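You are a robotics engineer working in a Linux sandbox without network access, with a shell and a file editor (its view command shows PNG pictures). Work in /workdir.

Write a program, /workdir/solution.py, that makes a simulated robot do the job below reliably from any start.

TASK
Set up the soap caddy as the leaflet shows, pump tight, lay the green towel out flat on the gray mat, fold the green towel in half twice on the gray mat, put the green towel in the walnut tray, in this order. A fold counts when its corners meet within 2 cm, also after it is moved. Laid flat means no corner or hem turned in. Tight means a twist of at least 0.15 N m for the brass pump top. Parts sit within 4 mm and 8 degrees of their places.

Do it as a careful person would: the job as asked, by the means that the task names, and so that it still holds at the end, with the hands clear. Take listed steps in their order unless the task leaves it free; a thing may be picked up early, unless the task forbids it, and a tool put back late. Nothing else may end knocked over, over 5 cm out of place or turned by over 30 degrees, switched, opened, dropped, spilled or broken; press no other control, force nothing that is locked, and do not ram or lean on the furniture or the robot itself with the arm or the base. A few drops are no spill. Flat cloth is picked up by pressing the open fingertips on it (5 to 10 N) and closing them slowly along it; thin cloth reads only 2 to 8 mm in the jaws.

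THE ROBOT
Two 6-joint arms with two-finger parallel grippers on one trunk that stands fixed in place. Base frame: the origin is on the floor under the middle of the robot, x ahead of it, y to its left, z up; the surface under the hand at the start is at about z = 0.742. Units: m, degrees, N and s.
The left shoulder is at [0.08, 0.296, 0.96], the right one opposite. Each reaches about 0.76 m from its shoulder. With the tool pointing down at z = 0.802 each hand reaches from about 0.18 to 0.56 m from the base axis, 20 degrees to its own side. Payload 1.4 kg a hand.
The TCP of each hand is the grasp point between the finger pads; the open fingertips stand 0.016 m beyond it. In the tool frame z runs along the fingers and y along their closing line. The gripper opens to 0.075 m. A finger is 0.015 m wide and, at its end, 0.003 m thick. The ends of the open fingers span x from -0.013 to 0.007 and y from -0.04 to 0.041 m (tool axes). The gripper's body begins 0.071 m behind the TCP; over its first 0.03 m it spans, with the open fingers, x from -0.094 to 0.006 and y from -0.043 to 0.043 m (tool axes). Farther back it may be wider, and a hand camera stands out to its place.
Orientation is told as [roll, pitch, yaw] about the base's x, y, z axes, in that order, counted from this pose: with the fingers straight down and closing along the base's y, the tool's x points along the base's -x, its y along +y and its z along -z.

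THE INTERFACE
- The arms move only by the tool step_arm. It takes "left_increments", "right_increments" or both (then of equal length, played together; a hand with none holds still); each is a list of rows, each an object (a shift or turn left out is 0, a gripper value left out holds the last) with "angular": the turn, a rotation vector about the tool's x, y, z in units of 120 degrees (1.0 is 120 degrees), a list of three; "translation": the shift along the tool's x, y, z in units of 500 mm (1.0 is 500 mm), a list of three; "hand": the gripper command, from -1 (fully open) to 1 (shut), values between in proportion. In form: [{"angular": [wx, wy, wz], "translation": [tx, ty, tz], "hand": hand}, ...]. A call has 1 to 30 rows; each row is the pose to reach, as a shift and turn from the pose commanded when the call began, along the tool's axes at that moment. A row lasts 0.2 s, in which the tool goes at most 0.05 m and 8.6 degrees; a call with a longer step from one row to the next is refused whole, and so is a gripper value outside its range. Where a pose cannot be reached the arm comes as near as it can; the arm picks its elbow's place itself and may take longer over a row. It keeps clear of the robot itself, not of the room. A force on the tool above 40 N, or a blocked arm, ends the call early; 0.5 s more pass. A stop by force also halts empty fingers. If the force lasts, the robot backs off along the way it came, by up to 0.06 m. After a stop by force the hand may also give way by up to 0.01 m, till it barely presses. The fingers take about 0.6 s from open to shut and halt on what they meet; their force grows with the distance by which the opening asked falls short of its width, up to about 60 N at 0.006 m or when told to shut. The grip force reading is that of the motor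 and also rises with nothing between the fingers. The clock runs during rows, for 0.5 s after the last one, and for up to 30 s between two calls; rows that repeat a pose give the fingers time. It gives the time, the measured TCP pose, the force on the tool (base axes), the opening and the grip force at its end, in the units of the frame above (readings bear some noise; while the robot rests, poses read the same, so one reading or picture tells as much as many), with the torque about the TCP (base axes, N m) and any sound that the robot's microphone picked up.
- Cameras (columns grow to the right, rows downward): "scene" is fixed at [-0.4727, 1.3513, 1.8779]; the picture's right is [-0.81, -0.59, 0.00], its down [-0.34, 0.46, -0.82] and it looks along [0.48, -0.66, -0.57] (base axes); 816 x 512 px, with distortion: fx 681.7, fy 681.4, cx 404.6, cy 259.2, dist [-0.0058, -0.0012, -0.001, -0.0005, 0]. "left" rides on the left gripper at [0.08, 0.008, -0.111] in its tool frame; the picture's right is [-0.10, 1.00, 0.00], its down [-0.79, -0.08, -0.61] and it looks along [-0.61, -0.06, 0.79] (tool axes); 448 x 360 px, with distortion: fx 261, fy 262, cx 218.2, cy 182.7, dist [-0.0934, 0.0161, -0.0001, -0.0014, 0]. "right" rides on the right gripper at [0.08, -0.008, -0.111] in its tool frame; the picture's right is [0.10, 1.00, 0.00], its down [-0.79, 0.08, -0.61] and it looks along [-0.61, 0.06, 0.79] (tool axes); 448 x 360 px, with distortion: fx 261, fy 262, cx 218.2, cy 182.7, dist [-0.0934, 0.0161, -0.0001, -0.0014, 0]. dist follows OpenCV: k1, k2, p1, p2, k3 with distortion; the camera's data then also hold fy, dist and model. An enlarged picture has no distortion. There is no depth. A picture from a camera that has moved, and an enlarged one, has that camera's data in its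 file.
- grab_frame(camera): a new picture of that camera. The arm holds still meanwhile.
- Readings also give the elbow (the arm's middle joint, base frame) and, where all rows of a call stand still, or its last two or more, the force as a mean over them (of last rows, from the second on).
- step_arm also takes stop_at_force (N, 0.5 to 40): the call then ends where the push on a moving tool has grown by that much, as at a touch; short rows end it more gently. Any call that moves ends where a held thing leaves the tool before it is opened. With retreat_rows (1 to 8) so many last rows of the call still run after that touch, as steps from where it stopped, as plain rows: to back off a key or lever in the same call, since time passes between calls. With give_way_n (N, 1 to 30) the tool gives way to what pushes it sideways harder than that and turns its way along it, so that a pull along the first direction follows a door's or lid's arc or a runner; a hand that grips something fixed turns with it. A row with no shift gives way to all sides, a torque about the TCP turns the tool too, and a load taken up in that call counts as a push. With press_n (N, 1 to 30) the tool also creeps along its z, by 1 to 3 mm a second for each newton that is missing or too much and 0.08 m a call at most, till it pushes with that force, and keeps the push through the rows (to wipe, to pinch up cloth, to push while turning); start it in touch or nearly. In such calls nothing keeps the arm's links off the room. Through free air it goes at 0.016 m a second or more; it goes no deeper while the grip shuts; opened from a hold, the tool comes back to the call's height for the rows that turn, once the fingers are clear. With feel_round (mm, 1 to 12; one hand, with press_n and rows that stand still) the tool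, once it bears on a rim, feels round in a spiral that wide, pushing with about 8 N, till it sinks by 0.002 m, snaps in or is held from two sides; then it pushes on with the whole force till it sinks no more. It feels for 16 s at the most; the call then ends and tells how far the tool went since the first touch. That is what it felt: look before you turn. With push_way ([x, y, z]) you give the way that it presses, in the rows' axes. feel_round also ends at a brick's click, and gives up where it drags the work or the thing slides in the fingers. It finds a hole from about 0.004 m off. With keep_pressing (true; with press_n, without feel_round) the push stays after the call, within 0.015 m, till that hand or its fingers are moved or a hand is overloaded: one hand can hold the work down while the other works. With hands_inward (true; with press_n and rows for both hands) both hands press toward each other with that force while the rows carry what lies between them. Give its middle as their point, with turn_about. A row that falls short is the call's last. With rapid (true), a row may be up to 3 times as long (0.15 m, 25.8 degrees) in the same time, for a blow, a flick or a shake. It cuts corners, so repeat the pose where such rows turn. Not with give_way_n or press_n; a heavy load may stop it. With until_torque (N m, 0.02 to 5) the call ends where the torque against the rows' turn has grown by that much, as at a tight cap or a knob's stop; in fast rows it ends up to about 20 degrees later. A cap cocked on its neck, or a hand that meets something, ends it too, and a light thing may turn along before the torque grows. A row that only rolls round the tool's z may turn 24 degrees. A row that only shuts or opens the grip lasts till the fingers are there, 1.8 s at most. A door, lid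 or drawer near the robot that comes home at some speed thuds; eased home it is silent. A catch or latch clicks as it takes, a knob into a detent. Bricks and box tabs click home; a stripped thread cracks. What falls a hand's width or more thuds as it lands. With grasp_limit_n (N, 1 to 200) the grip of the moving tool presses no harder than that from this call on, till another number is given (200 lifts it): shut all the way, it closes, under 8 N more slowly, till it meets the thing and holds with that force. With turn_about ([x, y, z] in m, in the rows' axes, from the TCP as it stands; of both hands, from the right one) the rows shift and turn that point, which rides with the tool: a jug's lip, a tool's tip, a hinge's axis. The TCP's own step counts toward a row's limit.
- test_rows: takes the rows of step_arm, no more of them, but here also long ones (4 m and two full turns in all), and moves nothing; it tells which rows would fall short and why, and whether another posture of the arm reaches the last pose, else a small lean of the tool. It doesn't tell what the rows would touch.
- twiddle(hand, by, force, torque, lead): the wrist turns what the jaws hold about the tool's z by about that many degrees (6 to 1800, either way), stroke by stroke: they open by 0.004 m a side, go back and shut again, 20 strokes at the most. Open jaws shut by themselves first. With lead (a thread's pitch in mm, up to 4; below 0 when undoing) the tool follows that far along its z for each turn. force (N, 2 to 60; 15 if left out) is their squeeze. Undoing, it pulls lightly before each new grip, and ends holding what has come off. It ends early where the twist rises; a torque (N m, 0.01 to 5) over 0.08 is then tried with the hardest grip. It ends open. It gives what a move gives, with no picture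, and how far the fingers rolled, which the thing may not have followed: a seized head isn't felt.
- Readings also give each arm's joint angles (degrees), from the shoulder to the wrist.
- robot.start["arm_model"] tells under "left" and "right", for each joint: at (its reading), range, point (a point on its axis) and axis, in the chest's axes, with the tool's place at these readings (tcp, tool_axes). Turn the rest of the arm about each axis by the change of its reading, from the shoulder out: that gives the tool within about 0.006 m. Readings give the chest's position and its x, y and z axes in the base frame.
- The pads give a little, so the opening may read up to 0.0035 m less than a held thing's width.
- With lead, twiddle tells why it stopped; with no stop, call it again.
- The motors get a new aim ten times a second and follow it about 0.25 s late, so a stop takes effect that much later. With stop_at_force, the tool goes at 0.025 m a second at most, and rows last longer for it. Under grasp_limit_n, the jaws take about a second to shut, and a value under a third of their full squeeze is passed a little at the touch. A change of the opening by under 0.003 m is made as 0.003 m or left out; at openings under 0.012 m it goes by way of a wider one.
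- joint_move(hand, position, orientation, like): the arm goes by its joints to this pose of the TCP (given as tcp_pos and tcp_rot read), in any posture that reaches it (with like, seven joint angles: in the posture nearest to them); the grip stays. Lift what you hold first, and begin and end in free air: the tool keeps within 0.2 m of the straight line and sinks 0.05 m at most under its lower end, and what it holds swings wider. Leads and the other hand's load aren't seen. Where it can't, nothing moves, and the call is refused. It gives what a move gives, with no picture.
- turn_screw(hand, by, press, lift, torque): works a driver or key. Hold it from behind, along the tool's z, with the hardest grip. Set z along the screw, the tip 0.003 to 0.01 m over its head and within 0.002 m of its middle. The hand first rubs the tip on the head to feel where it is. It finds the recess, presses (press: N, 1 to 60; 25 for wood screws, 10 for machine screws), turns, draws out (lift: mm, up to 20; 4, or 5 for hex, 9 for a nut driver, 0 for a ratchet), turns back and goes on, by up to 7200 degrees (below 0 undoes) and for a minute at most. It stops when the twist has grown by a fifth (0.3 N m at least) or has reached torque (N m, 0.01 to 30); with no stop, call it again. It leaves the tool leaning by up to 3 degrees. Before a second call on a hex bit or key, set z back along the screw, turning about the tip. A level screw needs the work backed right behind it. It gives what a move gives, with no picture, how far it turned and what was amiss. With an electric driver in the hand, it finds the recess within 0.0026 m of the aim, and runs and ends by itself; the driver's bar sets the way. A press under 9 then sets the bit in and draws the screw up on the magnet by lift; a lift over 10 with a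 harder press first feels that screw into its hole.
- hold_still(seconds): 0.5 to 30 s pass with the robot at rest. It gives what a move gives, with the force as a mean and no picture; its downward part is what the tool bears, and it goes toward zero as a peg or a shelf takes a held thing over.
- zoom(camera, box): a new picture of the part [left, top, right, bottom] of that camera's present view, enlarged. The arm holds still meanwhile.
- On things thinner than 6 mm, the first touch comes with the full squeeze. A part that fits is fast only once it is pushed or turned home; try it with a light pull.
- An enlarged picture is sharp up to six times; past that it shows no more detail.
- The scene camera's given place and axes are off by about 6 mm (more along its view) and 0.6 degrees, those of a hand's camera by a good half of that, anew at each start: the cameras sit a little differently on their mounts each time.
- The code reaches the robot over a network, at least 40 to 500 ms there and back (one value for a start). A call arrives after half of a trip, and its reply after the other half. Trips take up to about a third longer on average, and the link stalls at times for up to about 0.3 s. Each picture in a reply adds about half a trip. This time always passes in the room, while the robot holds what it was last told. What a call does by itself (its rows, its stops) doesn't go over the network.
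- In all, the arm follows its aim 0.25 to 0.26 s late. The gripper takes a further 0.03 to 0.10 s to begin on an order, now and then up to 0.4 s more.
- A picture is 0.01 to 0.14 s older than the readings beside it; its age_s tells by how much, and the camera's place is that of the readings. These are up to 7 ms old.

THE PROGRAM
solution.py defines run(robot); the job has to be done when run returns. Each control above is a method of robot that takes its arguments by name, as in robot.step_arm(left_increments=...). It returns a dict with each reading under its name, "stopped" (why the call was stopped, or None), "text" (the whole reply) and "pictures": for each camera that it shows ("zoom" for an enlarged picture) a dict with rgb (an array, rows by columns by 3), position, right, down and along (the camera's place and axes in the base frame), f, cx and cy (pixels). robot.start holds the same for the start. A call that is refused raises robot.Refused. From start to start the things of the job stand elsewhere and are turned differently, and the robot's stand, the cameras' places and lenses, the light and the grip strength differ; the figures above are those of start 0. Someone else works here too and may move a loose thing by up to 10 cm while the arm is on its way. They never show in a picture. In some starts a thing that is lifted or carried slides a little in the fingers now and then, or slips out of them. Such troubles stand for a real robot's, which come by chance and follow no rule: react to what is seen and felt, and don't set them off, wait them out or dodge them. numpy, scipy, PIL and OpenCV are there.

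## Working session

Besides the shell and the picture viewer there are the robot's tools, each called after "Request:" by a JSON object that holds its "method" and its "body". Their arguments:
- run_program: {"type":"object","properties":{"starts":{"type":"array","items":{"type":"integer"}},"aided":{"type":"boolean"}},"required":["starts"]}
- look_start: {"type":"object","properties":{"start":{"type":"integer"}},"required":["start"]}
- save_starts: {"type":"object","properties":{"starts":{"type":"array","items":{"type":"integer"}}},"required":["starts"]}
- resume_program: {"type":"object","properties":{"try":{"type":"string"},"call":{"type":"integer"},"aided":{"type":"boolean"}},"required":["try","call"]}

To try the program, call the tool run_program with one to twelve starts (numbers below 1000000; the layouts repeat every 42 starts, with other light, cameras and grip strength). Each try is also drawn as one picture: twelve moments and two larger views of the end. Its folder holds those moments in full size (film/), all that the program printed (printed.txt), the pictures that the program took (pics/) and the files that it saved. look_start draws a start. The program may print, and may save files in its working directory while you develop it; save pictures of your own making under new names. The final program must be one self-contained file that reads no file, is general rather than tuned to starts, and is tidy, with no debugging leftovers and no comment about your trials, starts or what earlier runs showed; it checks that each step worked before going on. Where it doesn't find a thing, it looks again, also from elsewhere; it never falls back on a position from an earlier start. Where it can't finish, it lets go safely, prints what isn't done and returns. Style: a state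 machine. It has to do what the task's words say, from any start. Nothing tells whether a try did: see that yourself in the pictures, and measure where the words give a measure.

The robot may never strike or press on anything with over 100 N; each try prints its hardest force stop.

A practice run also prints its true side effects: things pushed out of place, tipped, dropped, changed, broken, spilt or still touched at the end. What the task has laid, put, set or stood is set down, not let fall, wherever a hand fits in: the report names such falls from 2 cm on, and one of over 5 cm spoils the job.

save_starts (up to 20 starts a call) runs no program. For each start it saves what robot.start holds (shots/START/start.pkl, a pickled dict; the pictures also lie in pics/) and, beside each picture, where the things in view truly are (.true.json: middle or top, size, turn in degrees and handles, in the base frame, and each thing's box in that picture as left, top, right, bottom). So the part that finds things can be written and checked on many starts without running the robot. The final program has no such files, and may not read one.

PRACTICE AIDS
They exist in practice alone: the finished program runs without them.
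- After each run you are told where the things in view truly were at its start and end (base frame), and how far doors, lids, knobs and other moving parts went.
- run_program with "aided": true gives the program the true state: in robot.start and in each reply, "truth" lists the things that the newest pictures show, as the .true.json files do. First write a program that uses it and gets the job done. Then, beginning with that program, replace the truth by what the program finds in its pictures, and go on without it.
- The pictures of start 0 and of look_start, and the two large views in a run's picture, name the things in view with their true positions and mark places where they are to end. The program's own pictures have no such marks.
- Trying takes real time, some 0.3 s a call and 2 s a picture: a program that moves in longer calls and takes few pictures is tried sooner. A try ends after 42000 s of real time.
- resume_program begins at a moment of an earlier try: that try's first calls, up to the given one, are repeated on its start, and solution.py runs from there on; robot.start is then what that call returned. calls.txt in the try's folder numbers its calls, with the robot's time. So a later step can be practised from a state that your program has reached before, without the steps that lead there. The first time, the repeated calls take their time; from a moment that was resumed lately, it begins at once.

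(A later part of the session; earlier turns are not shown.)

```bash
cd /workdir && ls dev dev/src && wc -l dev/src/* && ls runs | tail -5
```

```text
dev:
a.png
b.png
build.py
cal1.py
cal2.py
cal3.py
cal_006_start0.pkl
col.py
ed.py
fit_008_start1.pkl
fit_008_start3.pkl
fits.py
fric.py
g10.png
g11.png
g12.png
g13.png
g30.png
g31.png
g32.png
g33.png
geo.py
lib0.py
mont.py
o1.py
o2.py
o3.py
o4.py
rec.py
rect.py
replay.py
sheet.py
sheet0.png
sheet12.png
sheet18.png
sheet6.png
sol.py
src
t_a.py
t_parts.py
t_sweep.py
table.py
tv1.py
tv2.py
tv3.py

dev/src:
10_geometry.py
20_things.py
30_vision.py
40_motion.py
50_scout.py
60_parts.py
  227 dev/src/10_geometry.py
  232 dev/src/20_things.py
  467 dev/src/30_vision.py
  270 dev/src/40_motion.py
  142 dev/src/50_scout.py
  218 dev/src/60_parts.py
 1556 total
014_start0
015_start0
016_start0
017_start0
018_start0
```

```bash
cd /workdir/dev && cat src/10_geometry.py src/20_things.py
```

```text
"""Sets up the soap caddy, then spreads the towel, folds it twice and lays it in the tray.

The job is a state machine (class Job, at the end). Above it stand its means: the arms'
kinematics, models of the things, edge fitting in the hand cameras' pictures (which also
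calibrates the arms), motion with collision checks, and the handling of parts and of cloth.
Lengths are in m, angles in radians; poses are 4 x 4 matrices in the base frame.
"""
import copy
import itertools

import cv2
import numpy as np
from scipy.sparse.csgraph import dijkstra
from scipy.spatial.distance import cdist
from scipy.spatial.transform import Rotation

DEG = np.pi / 180
TABLE = 0.740
MAT_TOP = 0.742
OPEN = 0.075
FINGERTIP = 0.016
UP = np.array([0.0, 0.0, 1.0])


class Setback(Exception):
    """A step did not work out and may be tried again."""


# ---------------------------------------------------------------- poses

def turn(axis, angle):
    """Turn about the x, y or z axis; an array of angles gives an array of poses."""
    i, j = {'x': (1, 2), 'y': (2, 0), 'z': (0, 1)}[axis]
    out = np.zeros(np.shape(angle) + (4, 4)) + np.eye(4)
    out[..., i, i] = out[..., j, j] = np.cos(angle)
    out[..., j, i] = np.sin(angle)
    out[..., i, j] = -np.sin(angle)
    return out


def shift(offset):
    out = np.zeros(np.shape(offset)[:-1] + (4, 4)) + np.eye(4)
    out[..., :3, 3] = offset
    return out


def spin(vector):
    out = np.eye(4)
    out[:3, :3] = Rotation.from_rotvec(vector).as_matrix()
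    return out


def raised(pose, height):
    return shift(np.multiply.outer(height, UP)) @ pose


def inverse(pose):
    return np.linalg.inv(pose)


def apply(pose, points):
    """Points (n x 3) carried by one pose or by each of an array of poses."""
    points = np.asarray(points, float)
    if points.ndim == 1:
        return pose[..., :3, :3] @ points + pose[..., :3, 3]
    return points @ np.swapaxes(pose[..., :3, :3], -1, -2) + pose[..., None, :3, 3]


def norm(vectors):
    return np.linalg.norm(vectors, axis=-1)


def unit(vectors):
    return vectors / np.maximum(norm(vectors), 1e-12)[..., None]


def bearing(vector):
    return np.arctan2(vector[..., 1], vector[..., 0])


def heading(angle):
    return np.stack([np.cos(angle), np.sin(angle), np.zeros(np.shape(angle))], -1)


def wrap(angle, period=2 * np.pi):
    return (angle + period / 2) % period - period / 2


def between(first, second):
    """Shift and rotation vector, in base axes, from one pose to another."""
    return second[:3, 3] - first[:3, 3], Rotation.from_matrix(second[:3, :3] @ first[:3, :3].T).as_rotvec()


def nudged(pose, offset, vector):
    """The pose shifted, and turned about its own origin, in base axes."""
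    return shift(pose[:3, 3] + offset) @ spin(vector) @ shift(-pose[:3, 3]) @ pose


def line(first, second, step=0.015, twist=6 * DEG):
    """Evenly spaced poses after the first one up to the second."""
    offset, vector = between(first, second)
    count = max(1, int(np.ceil(max(norm(offset) / step, norm(vector) / twist))))
    return np.array([nudged(first, offset * k / count, vector * k / count) for k in range(1, count + 1)])


def hand_pose(position, yaw=0.0, tilt=0.0, lean=0.0):
    """Fingers down, camera facing yaw; tilt swings the fingers that way, lean swings them sideways."""
    return shift(position) @ turn('z', yaw) @ turn('y', np.pi - np.asarray(tilt)) @ turn('x', lean)


def grid(*axes):
    """All combinations of the given values, as one flat array for each axis."""
    return [axis.ravel() for axis in np.meshgrid(*axes, indexing='ij')]


# ---------------------------------------------------------------- kinematics

ARM_BASE = {'left': np.array([0.06, 0.3, 0.96]), 'right': np.array([0.06, -0.3, 0.96])}
LINKS = [('z', (0, 0, 0)), ('y', (0.02, 0, 0)), ('y', (0, 0, 0.264)), ('y', (-0.06, 0, 0.245)),
         ('x', (0, 0, 0.074)), ('z', (0, 0, 0))]
WRIST_TO_TCP = np.array([0.044, 0.0, 0.1663])
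JOINT_LOW = np.array([-140, -60, 25, -88, -88, -118]) * DEG
JOINT_HIGH = np.array([140, 115, 150, 88, 88, 118]) * DEG
LINK_MASSES = [(1, 1.4, (0, 0, 0.13)), (2, 1.0, (-0.03, 0, 0.12)), (3, 0.5, (0, 0, 0.04)),
               (4, 0.4, (0, 0, 0)), (5, 0.7, (0.005, 0, 0.07))]


def link_frames(side, joints):
    frame, frames = shift(ARM_BASE[side]), []
    for k, (axis, offset) in enumerate(LINKS):
        frame = frame @ shift(offset) @ turn(axis, joints[..., k])
        frames.append(frame)
    return frames


def forward(side, joints):
    return link_frames(side, joints)[-1] @ shift(WRIST_TO_TCP)


def joint_axes(frames):
    """A point on each joint's axis, and its direction."""
    points = np.stack([frame[..., :3, 3] for frame in frames], -2)
    axes = np.stack([frame[..., :3, 'xyz'.index(link[0])] for frame, link in zip(frames, LINKS)], -2)
    return points, axes


def backward(side, pose):
    """Joint angles for a pose or an array of poses; out of reach, the elbow is past its limit."""
    wrist = apply(pose, -WRIST_TO_TCP) - ARM_BASE[side]
    swing = bearing(wrist)
    rest = turn('z', -swing) @ pose
    pitch = np.arctan2(rest[..., 0, 2], rest[..., 2, 2]) % (2 * np.pi)
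    out = norm(wrist[..., :2]) - 0.02 - 0.074 * np.sin(pitch)
    high = wrist[..., 2] - 0.074 * np.cos(pitch)
    upper, lower = 0.264, np.hypot(0.06, 0.245)
    bend = np.arccos(np.clip((out ** 2 + high ** 2 - upper ** 2 - lower ** 2) / (2 * upper * lower), -1, 1))
    shoulder = np.arctan2(out, high) - np.arctan2(lower * np.sin(bend), upper + lower * np.cos(bend))
    elbow = bend + np.arctan2(0.06, 0.245)
    return np.stack([swing, shoulder, elbow, pitch - shoulder - elbow,
                     -np.arcsin(np.clip(rest[..., 1, 2], -1, 1)),
                     np.arctan2(rest[..., 1, 0], rest[..., 1, 1])], -1)


def leeway(joints):
    """How far the joints are from their nearest limit."""
    return np.minimum(joints - JOINT_LOW, JOINT_HIGH - joints).min(-1)


def gravity_load(side, joints):
    """Torque of the arm's own weight on joints 2 to 5, in units of its usual size."""
    frames = link_frames(side, joints)
    points, axes = joint_axes(frames)
    torque = np.zeros(np.shape(joints))
    for link, mass, centre in LINK_MASSES:
        lever = apply(frames[link], centre)[..., None, :] - points
        torque[..., :link + 1] += (np.cross(lever, -9.81 * mass * UP) * axes).sum(-1)[..., :link + 1]
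    return torque[..., 1:5] / [6, 3, 0.5, 0.3]


class Rig:
    """How an arm and its camera truly stand, as against the motors' readings.

    The values are 6 joint offsets, 4 sags under load, 3 backlashes, 6 errors of the camera's mount
    and 8 of length (the base's place, the two long links, the tool's place).
    """
    SPREAD = np.array([0.01] * 3 + [0.05] * 3 + [0.006] * 4 + [0.002] * 3 + [0.003] * 3 + [0.006] * 3
                      + [0.015] * 3 + [0.002] * 2 + [0.004] * 3)

    def __init__(self, side, stated_mount):
        self.side = side
        self.stated_mount = stated_mount
        self.values = np.zeros(len(self.SPREAD))

    def basis(self, joints, play):
        out = np.zeros(np.shape(joints) + (13,))
        out[..., range(6), range(6)] = 1
        out[..., range(1, 5), range(6, 10)] = gravity_load(self.side, joints)
        out[..., (0, 4, 5), range(10, 13)] = (play + 0 * joints)[..., (0, 4, 5)]
        return out

    def error(self, joints, play=0.0):
        """True joint angles less the read ones; play tells which way each joint last went."""
        return self.basis(joints, play) @ self.values[:13]

    @staticmethod
    def stretch(frames):
        """The directions in which the errors of length move the tool."""
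        hand = frames[5][..., :3, :3]
        return np.concatenate([np.eye(3) + 0 * hand, frames[1][..., :3, 2:3], frames[2][..., :3, 2:3], hand], -1)

    def tool(self, frames):
        return shift(self.stretch(frames) @ self.values[19:]) @ frames[-1] @ shift(WRIST_TO_TCP)

    def firmness(self):
        """Inverse covariance of the values: each is small, and so is their effect on the TCP's usual place."""
        place = ARM_BASE[self.side] + [0.33, 0, -0.12]
        joints = backward(self.side, hand_pose(place))
        frames = link_frames(self.side, joints)
        pivots, axes = joint_axes(frames)
        effect = np.hstack([np.cross(axes, place - pivots).T @ self.basis(joints, 0), np.zeros((3, 6)),
                            self.stretch(frames)])
        return np.diag(self.SPREAD ** -2) + effect.T @ effect / 0.004 ** 2

    def mount(self):
        return self.stated_mount @ shift(self.values[13:16]) @ spin(self.values[16:19])


# ---------------------------------------------------------------- shapes

def ball(radius):
    lattice = np.array([p for p in itertools.product((-1, 0, 1), repeat=3) if any(p)], float)
    return unit(lattice) * radius


def block(size, rounding, foot=0.0):
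    """Corner points of a box with rounded edges that stands on the height foot."""
    half = np.array(size) / 2 - rounding
    corners = np.array(list(itertools.product((-1, 1), repeat=3)))
    points = [corner * half + p for corner in corners for p in ball(rounding) if (p * corner >= 0).all()]
    return np.array(points) + [0, 0, foot + size[2] / 2]


def drum(radius, foot, top, bevel=0.0005):
    around = heading(np.arange(32) * np.pi / 16)
    levels = [(radius - bevel, foot), (radius, foot + bevel), (radius, top - bevel), (radius - bevel, top)]
    return np.vstack([around * r + UP * z for r, z in levels])


def rod(start, end, radius):
    return np.vstack([ball(radius) + start, ball(radius) + end])


def round_rim(centre, diameter, count=28):
    """Points and outward directions along the edge of a round hollow."""
    outward = heading(np.arange(count) * 2 * np.pi / count)
    return np.hstack([centre + outward * diameter / 2, outward])


def square_rim(centre, size, count=10):
    along = np.linspace(-0.85, 0.85, count)[:, None]
    half = np.array([size[0], size[1], 0]) / 2
    sides = [(heading(a), heading(a + np.pi / 2)) for a in np.arange(4) * np.pi / 2]
    return np.vstack([np.hstack([centre + (out + along * side) * half, out + 0 * along]) for out, side in sides])


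class Solid:
    """A box, or an upright cylinder, for collision and line-of-sight checks."""

    def __init__(self, pose, size, is_round=False):
        self.pose, self.half, self.is_round = pose, np.array(size) / 2, is_round

    def placed(self, pose):
        return Solid(pose @ self.pose, self.half * 2, self.is_round)

    def bounds(self):
        extent = np.abs(self.pose[:3, :3]) @ self.half
        return self.pose[:3, 3] - extent, self.pose[:3, 3] + extent

    def skin(self):
        """A few points all over its surface."""
        points = np.stack(grid(*[(-1.0, 0.0, 1.0)] * 3), -1)
        if self.is_round:
            points[:, :2] = unit(points[:, :2])
        return apply(self.pose, points * self.half)

    def distance(self, points):
        local = apply(inverse(self.pose), points)
        if self.is_round:
            beyond = np.stack([norm(local[..., :2]), np.abs(local[..., 2])], -1) - self.half[1:]
        else:
            beyond = np.abs(local) - self.half
        return norm(np.maximum(beyond, 0)) + np.minimum(beyond.max(-1), 0)

    def hides(self, eye, points, margin=0.001):
        back = inverse(self.pose)
        start = apply(back, eye)
        way = apply(back, points) - start + 1e-12
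        first, second = (-self.half - margin - start) / way, (self.half + margin - start) / way
        enter, leave = np.minimum(first, second).max(-1), np.maximum(first, second).min(-1)
        return (enter < leave) & (leave > 0) & (enter < 1 - 0.004 / norm(way))


class Balls:
    """A cluster of balls as an obstacle."""

    def __init__(self, centres, radii):
        self.centres, self.radii = centres, radii

    def bounds(self):
        return self.centres.min(0) - self.radii.max(), self.centres.max(0) + self.radii.max()

    def distance(self, points):
        return (cdist(points.reshape(-1, 3), self.centres) - self.radii).min(-1).reshape(points.shape[:-1])


def gap(centres, radii, obstacles, enough=0.032):
    """Least distance, up to enough, from each set of balls (... x n x 3) to the obstacles."""
    least = np.full(centres.shape[:-1], enough)
    radii = np.broadcast_to(radii, least.shape)
    least, radii, points = least.ravel(), radii.ravel(), centres.reshape(-1, 3)
    low, high = points.T - radii - enough, points.T + radii + enough
    for obstacle in obstacles:
        first, last = obstacle.bounds()
        near = np.nonzero((low[2] < last[2]) & (high[2] > first[2]))[0]
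        for k in (0, 1):
            near = near[(low[k, near] < last[k]) & (high[k, near] > first[k])]
        if len(near):
            least[near] = np.minimum(least[near], obstacle.distance(points[near]) - radii[near])
    return least.reshape(centres.shape[:-1]).min(-1)


def box_solid(size, foot=0.0, x=0.0):
    return Solid(shift([x, 0, foot + size[2] / 2]), size)


def drum_solid(radius, foot, top):
    return Solid(shift([0, 0, (foot + top) / 2]), (2 * radius, 2 * radius, top - foot), True)


class Thing:
    """A rigid thing: convex pieces and rims for the cameras, solids for the hands, and its pose.

    The colour is told against the table's wood (log red/green, log green/blue, log brightness),
    as lower and upper bounds.
    """

    def __init__(self, name, colour, pieces, solids, rims=()):
        self.name, self.colour, self.pieces, self.own_solids = name, np.array(colour), pieces, solids
        self.rims = np.vstack(rims) if len(rims) else np.zeros((0, 6))
        self.points = np.vstack(pieces)
        self.middle = (self.points.min(0) + self.points.max(0)) / 2
        self.pose = None

    def centre(self):
        return apply(self.pose, self.middle)

    def solids(self, pose=None):
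        pose = self.pose if pose is None else pose
        return [] if pose is None else [solid.placed(pose) for solid in self.own_solids]

    def resting(self, attitude, floor=TABLE):
        """The pose in which it lies on the floor in that attitude, its middle over the origin."""
        middle = apply(attitude, self.middle)
        return shift([-middle[0], -middle[1], floor - apply(attitude, self.points)[:, 2].min()]) @ attitude


# ---------------------------------------------------------------- the things of the job

BLUE = [(-0.9, -0.9, -1.4), (-0.19, -0.31, 0.1)]
RED = [(0.3, -0.1, -1.2), (0.9, 0.45, 0.2)]
CREAM = [(-0.12, -0.02, -0.55), (-0.022, 0.14, 0.6)]
BRASS = [(0.03, 0.23, -1.3), (0.3, 1.2, 0.3)]
BEECH = [(0.05, 0.05, -0.9), (0.17, 0.25, 0.3)]
WHITE = [(-0.18, -0.34, -0.15), (-0.04, -0.15, 0.8)]
GRAY = [(-0.2, -0.38, -0.6), (-0.06, -0.18, 0.05)]
WALNUT = [(0.06, -0.25, -1.9), (0.4, 0.1, -0.55)]
GREEN = [(-0.6, -0.27, -1.6), (-0.175, 0.15, 0.3)]

MAT_SIZE = (0.31, 0.41)
CADDY_HEIGHT = 0.022
BOTTLE_POCKET = np.array([0.0335, 0.034, CADDY_HEIGHT])
CANDLE_POCKET = np.array([0.0335, -0.0375, CADDY_HEIGHT])
DISH_POCKET = np.array([-0.032, 0.0, CADDY_HEIGHT])
BOTTLE_SHOULDER = 0.076
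BOTTLE_HEIGHT = 0.090
STAND_HEIGHT = 0.040
TUBE_LENGTH = 0.0365
LEAFLET_LEAN = 27 * DEG


def make_things():
    board = turn('y', LEAFLET_LEAN)
    things = [
        Thing('mat', GRAY, [block(MAT_SIZE + (0.002,), 0.0001)], []),
        Thing('caddy', WHITE, [block((0.136, 0.136, CADDY_HEIGHT), 0.002)],
              [box_solid((0.136, 0.136, CADDY_HEIGHT))],
              [square_rim(BOTTLE_POCKET, (0.051, 0.051)), round_rim(CANDLE_POCKET, 0.043),
               square_rim(DISH_POCKET, (0.0573, 0.0773))]),
        Thing('bottle', BLUE,
              [block((0.05, 0.05, BOTTLE_SHOULDER), 0.002), drum(0.010, BOTTLE_SHOULDER, BOTTLE_HEIGHT)],
              [box_solid((0.05, 0.05, BOTTLE_SHOULDER)), drum_solid(0.010, BOTTLE_SHOULDER, BOTTLE_HEIGHT)],
              [round_rim(UP * BOTTLE_HEIGHT, 0.012, 16)]),
        Thing('candle', RED, [drum(0.021, 0, 0.05, 0.002)], [drum_solid(0.021, 0, 0.05)]),
        Thing('dish', BLUE, [block((0.056, 0.076, 0.018), 0.002)], [box_solid((0.056, 0.076, 0.018))],
              [square_rim(UP * 0.018, (0.043, 0.063))]),
        Thing('soap', CREAM, [block((0.04, 0.06, 0.022), 0.004)], [box_solid((0.04, 0.06, 0.022))]),
        Thing('stand', BEECH, [block((0.056, 0.056, STAND_HEIGHT), 0.002)],
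              [box_solid((0.056, 0.056, STAND_HEIGHT))]),
        Thing('pump', BRASS,
              [drum(0.015, 0, 0.019), drum(0.0043, 0.019, 0.0345), drum(0.0093, 0.0345, 0.0453, 0.001),
               rod((0, 0, 0.0407), (0.03, 0, 0.0398), 0.0028), rod((0.03, 0, 0.0398), (0.032, 0, 0.0355), 0.0022),
               rod((0, 0, 0), (0, 0, 0.0026 - TUBE_LENGTH), 0.0026)],
              [drum_solid(0.015, 0, 0.019), drum_solid(0.009, 0.019, 0.045),
               box_solid((0.034, 0.006, 0.011), 0.033, 0.017), drum_solid(0.0025, -TUBE_LENGTH, 0)]),
        Thing('tray', WALNUT, [block((0.18, 0.23, 0.022), 0.004)], [box_solid((0.18, 0.23, 0.022))]),
        Thing('leaflet', WHITE, [apply(board, block((0.004, 0.42, 0.297), 0.0005))],
              [Solid(board @ shift([0.08, 0, 0.15]), (0.166, 0.422, 0.3))]),
    ]
    return {thing.name: thing for thing in things}


# ---------------------------------------------------------------- the robot's own shape

FINGER_OUTLINE = [(0.006, -0.065), (0.006, FINGERTIP), (-0.008, FINGERTIP), (-0.049, -0.028),
                  (-0.075, -0.043), (-0.096, -0.048), (-0.096, -0.065)]


def finger_thickness(z):
    return np.interp(z, (-0.065, -0.055, -0.035, -0.01, FINGERTIP), (0.024, 0.024, 0.015, 0.008, 0.003))


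def finger_skin():
    """Points on both faces of a finger whose pad lies at y = 0."""
    corners = np.array(FINGER_OUTLINE)
    flat = [a + (b - a) * t for a, b in zip(corners, corners[1:])
            for t in np.linspace(0, 1, int(norm(b - a) / 0.007) + 1, endpoint=False)]
    flat += [(x, z) for z in (0.003, -0.009, -0.021, -0.036, -0.055) for x in np.arange(-0.005, z - 0.016, -0.013)]
    x, z = np.array(flat).T
    return np.vstack([np.stack([x, 0 * x, z], -1), np.stack([x, finger_thickness(z), z], -1)])


FINGER_SKIN = finger_skin()
HAND_BALLS = np.array(
    [(x, y, -0.08, 0.014) for x in (-0.084, -0.064, -0.044, -0.024, -0.005) for y in (-0.032, -0.011, 0.011, 0.032)]
    + [(-0.044, 0, z, 0.032) for z in (-0.11, -0.135, -0.16, -0.185)] + [(-0.08, 0, -0.105, 0.02)]
    + [(x, 0, -0.122, 0.012) for x in (0.0, 0.02, 0.04, 0.06)] + [(0.086, 0, -0.12, 0.023)])
ARM_BALLS = {1: [(0, 0, z, 0.045) for z in (0.07, 0.14, 0.2)],
             2: [(0, 0, 0, 0.055)] + [(-0.06, 0, z, 0.042) for z in (0.04, 0.09, 0.14, 0.19, 0.245)],
             3: [(0, 0, 0.035, 0.036), (-0.07, 0, 0.068, 0.046)]}
ROBOT_BODY = [Solid(shift([0.037, 0, 0.824]), (0.256, 0.91, 0.058)), Solid(shift([0, 0, 1.3]), (0.1, 0.1, 0.9), True),
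              Solid(shift([0.06, 0.3, 0.92]), (0.12, 0.12, 0.16), True),
              Solid(shift([0.06, -0.3, 0.92]), (0.12, 0.12, 0.16), True)]


def finger_points(opening):
    one = FINGER_SKIN + [0, opening / 2, 0]
    return np.vstack([one, one * [1, -1, 1]])
```

```bash
cd /workdir/dev && cat src/30_vision.py
```

```text
# ---------------------------------------------------------------- pictures

WHOLE_VIEW = [0, 0, 448, 360]
OPPONENT = np.array([[3.0, -3.0, 0.0], [0.0, 2.0, -2.0], [1 / 3, 1 / 3, 1 / 3]], np.float32)
HUE = np.array([[1.0, -1.0, 0.0], [0.0, 1.0, -1.0], [1 / 3, 1 / 3, 1 / 3]], np.float32)


def blur(image, sigma):
    return cv2.GaussianBlur(image, (0, 0), sigma)


def sample(image, pixels):
    """The image's values at these pixels (... x 2), interpolated; zero outside of it."""
    flat = np.clip(pixels.reshape(-1, 2), -1e4, 1e4).astype(np.float32)
    padded = np.zeros((len(flat) // 1024 + 1, 1024, 2), np.float32)
    padded.reshape(-1, 2)[:len(flat)] = flat
    values = cv2.remap(image, padded, None, cv2.INTER_LINEAR)
    return values.reshape((-1,) + image.shape[2:])[:len(flat)].reshape(pixels.shape[:-1] + image.shape[2:])


def disc(radius):
    return cv2.getStructuringElement(cv2.MORPH_ELLIPSE, (2 * radius + 1, 2 * radius + 1))


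class View:
    """One picture of a hand's camera, with the best knowledge of where it was taken from."""
    SLACK = np.array([0.003, 0.002, 0.002, 0.003, 0.003, 0.003])

    def __init__(self, picture, arm, usual_wood=None):
        rig = arm.rig
        self.rig, self.opening = rig, arm.width
        self.rgb = blur(np.asarray(picture['rgb'], np.float32), 0.7)
        self.focal, self.middle = picture['f'], np.array([picture['cx'], picture['cy']]) - 0.5
        self.joints = backward(rig.side, stated_camera(picture) @ inverse(rig.stated_mount))
        self.basis = rig.basis(self.joints, arm.play)
        self.slack = arm.slack
        self.update()
        self.free = self.beside_gripper()
        self.hue = np.log(blur(self.rgb, 0.8) + 4) @ HUE.T
        self.wood = self.table_colour(usual_wood)
        self.cache = {}

    def update(self):
        frames = link_frames(self.rig.side, self.joints + self.basis @ self.rig.values[:13] + self.slack)
        self.pivots, self.axes = joint_axes(frames)
        self.tool, self.stretch = self.rig.tool(frames), self.rig.stretch(frames)
        self.camera = self.tool @ self.rig.mount()
        self.eye = self.camera[:3, 3]

    def coarse(self):
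        """The same view in a third of its size."""
        small = copy.copy(self)
        small.rgb, small.hue, small.free = (blur(image, 1.0)[::3, ::3] for image in (self.rgb, self.hue, self.free))
        small.focal, small.middle, small.cache = self.focal / 3, self.middle / 3, {}
        return small

    def local(self, points):
        return (points - self.eye) @ self.camera[:3, :3]

    def project(self, points):
        local = self.local(points)
        return self.middle + self.focal * local[..., :2] / np.maximum(local[..., 2:], 1e-4)

    def rays(self, pixels):
        flat = (np.asarray(pixels, float) - self.middle) / self.focal
        return unit(flat @ self.camera[:3, :2].T + self.camera[:3, 2])

    def on_level(self, pixels, height):
        rays = self.rays(pixels)
        return self.eye + rays * ((height - self.eye[2]) / np.minimum(rays[..., 2:], -1e-6))

    def beside_gripper(self):
        """1 where the picture shows the room, 0 at its border and where it shows the hand itself."""
        free = np.zeros(self.rgb.shape[:2], np.uint8)
        free[1:-1, 1:-1] = 1
        palm = block((0.1, 0.1 + self.opening / 3, 0.03), 0.001, -0.094) - [0.044, 0, 0]
        fingers = finger_points(self.opening).reshape(2, -1, 3)
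        hulls = [palm] + [f[f[:, 0] > -0.05] for f in fingers] + [f[f[:, 2] < -0.027] for f in fingers]
        for points in hulls:
            pixels = np.round(self.project(apply(self.tool, points))).astype(np.int32)
            cv2.fillConvexPoly(free, cv2.convexHull(pixels), 0)
        margin = 0.011 if self.rig.values.any() else 0.04
        return cv2.erode(free, disc(int(self.focal * margin) + 1)).astype(np.float32)

    def table_colour(self, usual):
        """Colour of the table's wood in this picture; the usual one where little of it shows."""
        rows, columns = np.mgrid[0:self.rgb.shape[0]:4, 0:self.rgb.shape[1]:4]
        spots = self.on_level(np.stack([columns, rows], -1), TABLE)
        hue = self.hue[rows, columns]
        wood = (self.free[rows, columns] > 0) & (spots[..., 0] > 0.3) & (spots[..., 0] < 0.85)
        wood &= (np.abs(spots[..., 1]) < 0.7) & (hue[..., 1] > 0.21) & (hue[..., 1] < 0.48)
        wood &= (hue[..., 0] > 0.05) & (hue[..., 0] < 0.26) & (hue[..., 2] > 4.35)
        if wood.sum() > 400:
            return np.median(hue[wood], 0)
        return np.array([0.16, 0.33, 4.9], np.float32) if usual is None else usual

    def likeness(self, colour):
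        """From 0 to 1 for each pixel: whether its colour lies within these bounds."""
        key = np.asarray(colour).tobytes()
        if key not in self.cache:
            hue = self.hue - self.wood
            inside = np.minimum(hue - colour[0], colour[1] - hue) / [0.02, 0.04, 0.15]
            self.cache[key] = np.clip(inside.min(-1) + 0.5, 0, 1).astype(np.float32)
        return self.cache[key]

    def edge_field(self):
        """Strength and direction of the picture's edges, as a vector of the doubled angle."""
        if 'edges' not in self.cache:
            tones = np.log(blur(self.rgb, 1.4) + 15) @ OPPONENT.T
            across, down = cv2.Sobel(tones, cv2.CV_32F, 1, 0), cv2.Sobel(tones, cv2.CV_32F, 0, 1)
            xx, yy, xy = (across ** 2).sum(-1), (down ** 2).sum(-1), (across * down).sum(-1)
            self.cache['edges'] = np.stack([xx - yy, 2 * xy], -1) / (xx + yy + 0.04)[..., None]
        return self.cache['edges']

    def in_sight(self, points, solids):
        seen = np.ones(points.shape[:-1], bool)
        for solid in solids:
            seen &= ~solid.hides(self.eye, points)
        return seen

    def shows(self, points, solids=()):
        return (sample(self.free, self.project(points)) > 0.99) & self.in_sight(points, solids)

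    def share_of(self, thing, solids):
        """How much of the thing's outline this view shows."""
        seen = self.shows(self.outline(thing, thing.pose)[0], solids)
        return seen.sum() / (len(seen) + 1)

    def outline(self, thing, pose, spacing=5):
        """Points on the thing's outline and rims: places, outward directions in the picture, pieces.

        Rim points have the piece number -1.
        """
        places, outwards, numbers, hulls = [np.zeros((0, 3))], [np.zeros((0, 2))], [np.zeros(0, int)], []
        for number, piece in enumerate(thing.pieces):
            world = apply(pose, piece)
            world = world[self.local(world)[:, 2] > 0.01]
            if len(world) < len(piece):
                continue
            pixels = self.project(world)
            ring = cv2.convexHull(pixels.astype(np.float32), returnPoints=False)[:, 0]
            following = np.roll(ring, -1)
            sides = pixels[following] - pixels[ring]
            normals = unit(sides[:, ::-1] * [1, -1])
            run = np.concatenate([[0], np.cumsum(norm(sides))])
            count = int(np.clip(run[-1] / spacing, 6, 90))
            stations = (np.arange(count) + 0.5) * run[-1] / count
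            side = np.searchsorted(run, stations) - 1
            part = (stations - run[side]) / np.diff(run)[side]
            near, far = self.local(world[ring[side]])[:, 2], self.local(world[following[side]])[:, 2]
            part = (part * near / (part * near + (1 - part) * far))[:, None]
            places.append(world[ring[side]] * (1 - part) + world[following[side]] * part)
            outwards.append(normals[side])
            numbers.append(np.full(count, number))
            hulls.append((number, normals, (normals * pixels[ring]).sum(-1)))
        places, outwards, numbers = np.vstack(places), np.vstack(outwards), np.concatenate(numbers)
        keep = np.ones(len(places), bool)
        for number, normals, levels in hulls if len(hulls) > 1 else ():
            keep &= (numbers == number) | ((self.project(places) @ normals.T - levels).max(-1) > 1.5)
        places, outwards, numbers = places[keep], outwards[keep], numbers[keep]
        rim = apply(pose, thing.rims[:, :3])
        if len(rim) and unit(self.eye - rim[0]) @ pose[:3, 2] > 0.25:
            out = thing.rims[:, 3:] @ pose[:3, :3].T * 1e-4
            normals = unit((self.project(rim + np.cross(out, pose[:3, 2])) - self.project(rim))[:, ::-1] * [1, -1])
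            normals *= np.sign(((self.project(rim + out) - self.project(rim)) * normals).sum(-1))[:, None]
            places, outwards = np.vstack([places, rim]), np.vstack([outwards, normals])
            numbers = np.concatenate([numbers, np.full(len(rim), -1)])
        return places, outwards, numbers

    def edge_marks(self, thing, reach, solids):
        """Finds the picture's edges within reach (pixels) of the thing's expected ones.

        Gives the thing's own points, the pixels found, their directions, and how many were sought.
        """
        places, outwards, numbers = self.outline(thing, thing.pose)
        seen = self.shows(places, solids)
        places, outwards, is_rim = places[seen], outwards[seen], numbers[seen] < 0
        pixels = self.project(places)
        steps = np.arange(-reach - 1, reach + 1.01, 0.25)
        track = pixels[:, None] + outwards[:, None] * steps[:, None]
        sideways = outwards[:, None, ::-1] * [1, -1]
        profile = sum(sample(self.rgb, track + sideways * k) for k in (-1.5, 0, 1.5)) / 3
        change = ((profile[:, 8:] - profile[:, :-8]) / (profile.mean(1, keepdims=True) + 15)) @ OPPONENT.T
        strength = np.where(is_rim[:, None], change[..., 2], norm(change))
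        peaks = (strength >= np.roll(strength, 1, 1)) & (strength >= np.roll(strength, -1, 1))
        peaks[:, [0, -1]] = False
        weighed = strength * peaks * np.exp(-0.5 * (steps[4:-4] / reach) ** 2)
        found = pixels + outwards * steps[4:-4][weighed.argmax(1)][:, None]
        good = (weighed.max(1) > 0.045) & (sample(self.free, found) > 0.99)
        return apply(inverse(thing.pose), places[good]), found[good], outwards[good], len(places)

    def match(self, thing, pose, offsets, solids):
        """Sum of the evidence along the outline for each offset of the pose, and the points counted."""
        places, outwards, numbers = self.outline(thing, pose, 6)
        seen = self.in_sight(places, solids)
        outwards, numbers = outwards[seen], numbers[seen]
        pixels = self.project(places[seen] + offsets[:, None])
        free = sample(self.free, pixels) > 0.9
        doubled = np.stack([outwards[:, 0] ** 2 - outwards[:, 1] ** 2, 2 * outwards.prod(-1)], -1)
        edge = (sample(self.edge_field(), pixels) * doubled).sum(-1)
        like = self.likeness(thing.colour)
        step = sample(like, pixels - 2.5 * outwards) - sample(like, pixels + 2.5 * outwards)
        plain = (numbers < 0) | (numbers == 5)
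        return (np.where(plain, edge, (edge + step) / 2) * free).sum(-1), free.sum(-1)


def stated_camera(picture):
    pose = shift(picture['position'])
    pose[:3, :3] = Rotation.from_matrix(np.stack([picture[k] for k in ('right', 'down', 'along')], -1)).as_matrix()
    return pose


def others(things, *but):
    """The solids of all things that are known, but for the given ones."""
    return [solid for thing in things if thing not in but for solid in thing.solids()]


def evidence(views, thing, pose, solids, offsets=np.zeros((1, 3))):
    """How well the pictures bear out the thing at each offset of the pose: about 0 to 1."""
    sums, counts = zip(*(view.match(thing, pose, offsets, solids) for view in views))
    return sum(sums) / (sum(counts) + 15)


def best_pose(views, thing, poses, solids, span, step):
    """The best of these poses, each tried at level offsets up to span, and its evidence."""
    ticks = np.arange(-round(span / step), round(span / step) + 1) * step
    offsets = np.stack(grid(ticks, ticks, [0.0]), -1)
    scores = np.array([evidence(views, thing, pose, solids, offsets) for pose in poses])
    which, where = np.unravel_index(scores.argmax(), scores.shape)
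    return shift(offsets[where]) @ poses[which], scores.max()


def ranked(tries):
    return sorted(tries, key=lambda pair: -pair[1])


class Chart:
    """A grid on a level plane, onto which pictures are laid."""

    def __init__(self, low, high, height, cell):
        self.low, self.height, self.cell = np.array(low, float), height, cell
        x, y = np.meshgrid(np.arange(low[0], high[0], cell), np.arange(low[1], high[1], cell))
        self.points = np.stack([x, y, np.full(x.shape, height)], -1)

    def place(self, cells):
        cells = np.asarray(cells, float)
        return np.concatenate([self.low + cells * self.cell, np.full(cells.shape[:-1] + (1,), self.height)], -1)

    def cells(self, places):
        return (places[..., :2] - self.low) / self.cell

    def votes(self, views, colour, solids=()):
        """For each cell, how many pictures show the colour there, and how many show the cell at all."""
        total, count = np.zeros((2,) + self.points.shape[:2], np.float32)
        for view in views:
            seen = view.shows(self.points, solids)
            total += sample(view.likeness(colour), view.project(self.points)) * seen
            count += seen
        return total, count

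    def patches(self, views, colour, width, number, solids=()):
        """The likeliest middles of a patch of this colour and width."""
        total, count = self.votes(views, colour, solids)
        share = total / (count + 0.5)
        score = blur(share, 0.3 * width / self.cell) - 0.7 * blur(share, 0.8 * width / self.cell)
        found = []
        for _ in range(number):
            _, top, _, cell = cv2.minMaxLoc(score)
            if top > 0.03:
                found.append(self.place(cell))
            cv2.circle(score, cell, int(0.8 * width / self.cell), -1.0, -1)
        return found


# ---------------------------------------------------------------- fitting

def firmness(spread, axes=np.eye(3)):
    """Inverse covariance of a pose from its spread along and about these axes."""
    frame = np.kron(np.eye(2), axes)
    return frame @ np.diag(1 / np.square(spread)) @ frame.T


UNSURE = firmness([0.1, 0.1, 0.0001, 0.001, 0.001, 0.5])
ON_TABLE = firmness([0.02, 0.02, 0.0001, 0.001, 0.001, 0.3])
ANY_WAY = firmness([0.01, 0.01, 0.0005, 0.05, 0.05, 0.1])
FINGER_APEX = np.array([0.0055, 0.0018, 0.0155])


def usual_freedom(thing):
    """How firmly a thing at rest keeps its pose in a fit."""
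    if thing.name == 'candle' and abs(thing.pose[2, 2]) > 0.9:
        return firmness([0.02, 0.02, 0.0001, 0.001, 0.001, 0.001])
    return ANY_WAY if thing.name == 'pump' else ON_TABLE


def fingertip_marks(views):
    """Where one hand's open fingertips show in whole views, as (tool point, pixel) pairs."""
    first = views[0]
    steady = np.percentile([view.rgb.mean(-1) for view in views], 75, axis=0).astype(np.float32)
    marks = []
    for way in (-1, 1):
        tip = (FINGER_APEX + [0, first.opening / 2, 0]) * [1, way, 1]
        window = first.project(apply(first.tool, tip)) + np.stack(np.meshgrid(*[np.arange(-16, 16, 0.125)] * 2), -1)
        patch = sample(steady, window)
        dark = patch < (np.median(patch[:40]) + np.percentile(patch[-40:], 12)) / 2
        _, labels, stats, _ = cv2.connectedComponentsWithStats(dark.astype(np.uint8))
        if len(stats) > 1:
            finger = labels == 1 + stats[1:, cv2.CC_STAT_AREA].argmax()
            row = finger.any(1).argmax()
            if row > 8:
                marks.append((tip, window[row, int(np.nonzero(finger[row:row + 16])[1].mean())]))
    return marks


class Fit:
    """Least squares that brings the things' edges onto those in the pictures.

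    It varies the poses of the loose things (a dict of their firmness), each picture's own small
    joint errors unless the cameras count as known, and the calibration of the given rigs.
    """

    def __init__(self, views, loose, fixed, scenery, rigs=(), known_cameras=False):
        self.views, self.loose, self.scenery = views, loose, scenery
        self.things = list(loose) + list(fixed)
        self.rigs, self.slack_views = list(rigs), [] if known_cameras else views
        self.first_pose = {thing: thing.pose for thing in loose}
        self.columns, self.size = {}, 0
        for owner in [*self.rigs, *self.slack_views, *loose]:
            count = len(Rig.SPREAD) if owner in self.rigs else 6
            self.columns[owner] = np.arange(self.size, self.size + count)
            self.size += count
        self.tips = []
        for rig in self.rigs:
            whole = [view for view in views if view.rig is rig and view.focal < 300]
            self.tips += [(whole[0], *mark) for mark in fingertip_marks(whole)]

    def run(self, reaches=(5, 3, 2)):
        for reach in reaches:
            marks = [(view, thing, *view.edge_marks(thing, reach, others(self.scenery, thing))[:3])
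                     for view in self.views for thing in self.things]
            self.solve([mark for mark in marks if len(mark[2]) > 5], max(0.6, reach / 4))

    def solve(self, marks, tolerance, rounds=3):
        for _ in range(rounds):
            self.matrix, self.slope = np.zeros((self.size, self.size)), np.zeros(self.size)
            self.add_priors()
            for view, thing, points, pixels, outwards in marks:
                self.add_marks(view, thing, apply(thing.pose, points), pixels, outwards, tolerance)
            for view, tip, pixel in self.tips:
                self.add_marks(view, None, apply(view.tool, [tip, tip]), np.array([pixel, pixel]), np.eye(2), 20)
            self.take_step(-np.linalg.solve(self.matrix, self.slope))

    def add(self, columns, matrix, slope):
        self.matrix[np.ix_(columns, columns)] += matrix
        self.slope[columns] += slope

    def add_priors(self):
        for rig in self.rigs:
            self.add(self.columns[rig], rig.firmness(), rig.firmness() @ rig.values)
        for view in self.slack_views:
            self.add(self.columns[view], np.diag(View.SLACK ** -2), view.slack / View.SLACK ** 2)
        for thing, firm in self.loose.items():
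            self.add(self.columns[thing], firm, firm @ np.concatenate(between(self.first_pose[thing], thing.pose)))

    def add_marks(self, view, thing, places, pixels, outwards, tolerance):
        """Adds edge marks of a thing or, without one, marks of the hand's own fingers."""
        local = view.local(places)
        miss = ((view.project(places) - pixels) * outwards).sum(-1)
        pull = np.hstack([outwards, -(outwards * local[:, :2]).sum(-1, keepdims=True) / local[:, 2:]])
        pull *= view.focal / local[:, 2:]
        world_pull = pull @ view.camera[:3, :3].T
        by_joint = -np.einsum('njk,nk->nj', np.cross(view.axes, places[:, None] - view.pivots), world_pull)
        by_joint *= thing is not None
        by_length = -world_pull @ view.stretch * (thing is not None)
        by_rig = np.hstack([by_joint @ view.basis, -pull, -np.cross(local, pull), by_length])
        blocks = {view: by_joint, view.rig: by_rig}
        if thing in self.loose:
            blocks[thing] = np.hstack([world_pull, np.cross(places - thing.pose[:3, 3], world_pull)])
        owners = [owner for owner in blocks if owner in self.columns]
        if owners:
            jacobian = np.hstack([blocks[owner] for owner in owners])
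            weight = (1 if thing else 6) / (1 + (miss / tolerance) ** 2)
            self.add(np.concatenate([self.columns[owner] for owner in owners]),
                     jacobian.T * weight @ jacobian, jacobian.T * weight @ miss)

    def take_step(self, step):
        for rig in self.rigs:
            rig.values = rig.values + step[self.columns[rig]]
        for view in self.slack_views:
            view.slack = view.slack + step[self.columns[view]]
            view.update()
        for thing in self.loose:
            thing.pose = nudged(thing.pose, *step[self.columns[thing]].reshape(2, 3))


def scan(views, thing, middles, yaws, solids):
    """The best pose of a large thing that stands within 0.08 of any of the middles, and its evidence."""
    rough = [view.coarse() for view in views]
    poses = raised(turn('z', yaws), TABLE)
    tries = [best_pose(rough, thing, shift(middle * [1, 1, 0]) @ poses, solids, 0.08, 0.01) for middle in middles]
    finer = turn('z', np.arange(-2, 3) * 2 * DEG)
    tries = [best_pose(views, thing, pose @ finer, solids, 0.009, 0.003) for pose, _ in ranked(tries)[:3]]
    return ranked(tries + [(None, 0.0)])[0]


def calibrate(rig, views, anchors, loose):
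    """First calibration of an arm, from the things that show in its still unsure pictures.

    The anchors are sought in each picture by itself; those among them that are loose may move too.
    """
    marks = []
    for view, thing in itertools.product(views, anchors):
        yaws = bearing(thing.pose[:3, 0]) + np.arange(-12, 13, 6) * DEG
        pose, score = scan([view], thing, [thing.centre()], yaws, ROBOT_BODY)
        if score > 0.35:
            places, outwards, _ = view.outline(thing, pose, 20)
            seen = view.shows(places)
            marks.append((view, thing, apply(inverse(pose), places[seen]), view.project(places[seen]), outwards[seen]))
    if len(marks) < 4:
        raise Setback(f'the {rig.side} camera found too little to calibrate on')
    fit = Fit(views, {thing: UNSURE for thing in loose}, [t for t in anchors if t not in loose], anchors, [rig])
    for tolerance in (20, 5, 2):
        fit.solve(marks, tolerance)
    for view in views:
        view.free = view.beside_gripper()
    fit.run((6, 4, 2))


def attitudes(thing, tumbled):
    """The ways in which a thing may rest, each with the turns about the upright that tell it apart."""
    flat, quarter = np.eye(4), np.pi / 2
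    if thing.name == 'pump':
        return [(turn('y', 101 * DEG) @ turn('z', roll * DEG), np.arange(0, 360, 12)) for roll in (79, 281)]
    half_turn = np.arange(0, 180, 9)
    usual = {'bottle': half_turn[:10], 'stand': half_turn[:10], 'candle': [0]}.get(thing.name, half_turn)
    fallen = {'bottle': [turn('y', quarter)], 'candle': [turn('y', quarter)],
              'soap': [turn('y', quarter)], 'dish': [turn('y', quarter), turn('y', np.pi)]}
    return [(flat, usual)] + [(attitude, half_turn) for attitude in fallen.get(thing.name, []) if tumbled]


def seek(views, thing, scenery, low, high, tumbled=False):
    """Looks for a thing on the table between these corners; sets its pose and gives the evidence."""
    solids = others(scenery, thing)
    size = np.ptp(thing.points, axis=0)
    heights = {'pump': [0.015], 'bottle': [0.07] + [0.04] * tumbled}.get(thing.name, [0.9 * size[2]])
    width = 0.03 if thing.name == 'pump' else size[:2].mean()
    spots = [spot for height in heights
             for spot in Chart(low, high, TABLE + height, 0.004).patches(views, thing.colour, width, 3, solids)]
    best = (0.0, None)
    for spot in spots:
        near = sorted((v for v in views if v.shows(spot[None], solids)[0]), key=lambda v: norm(v.eye - spot) / v.focal)
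        for attitude, yaws in attitudes(thing, tumbled) if near else ():
            rest = thing.resting(attitude)
            if thing.name == 'pump':
                rest = shift(-apply(rest, UP * 0.015) * [1, 1, 0]) @ rest
            poses = shift(spot * [1, 1, 0]) @ turn('z', np.array(yaws) * DEG) @ rest
            pose, score = best_pose(near[:4], thing, poses, solids, max(0.015, width / 6), 0.003)
            if score > max(0.15, 0.7 * best[0]):
                thing.pose = pose
                Fit(near, {thing: ON_TABLE}, (), scenery, known_cameras=True).run((8, 4, 2) if width > 0.1 else (4, 2))
                best = max(best, (evidence(near, thing, thing.pose, solids)[0], thing.pose), key=lambda b: b[0])
        if best[0] > 0.6:
            break
    thing.pose = best[1]
    return best[0]
```

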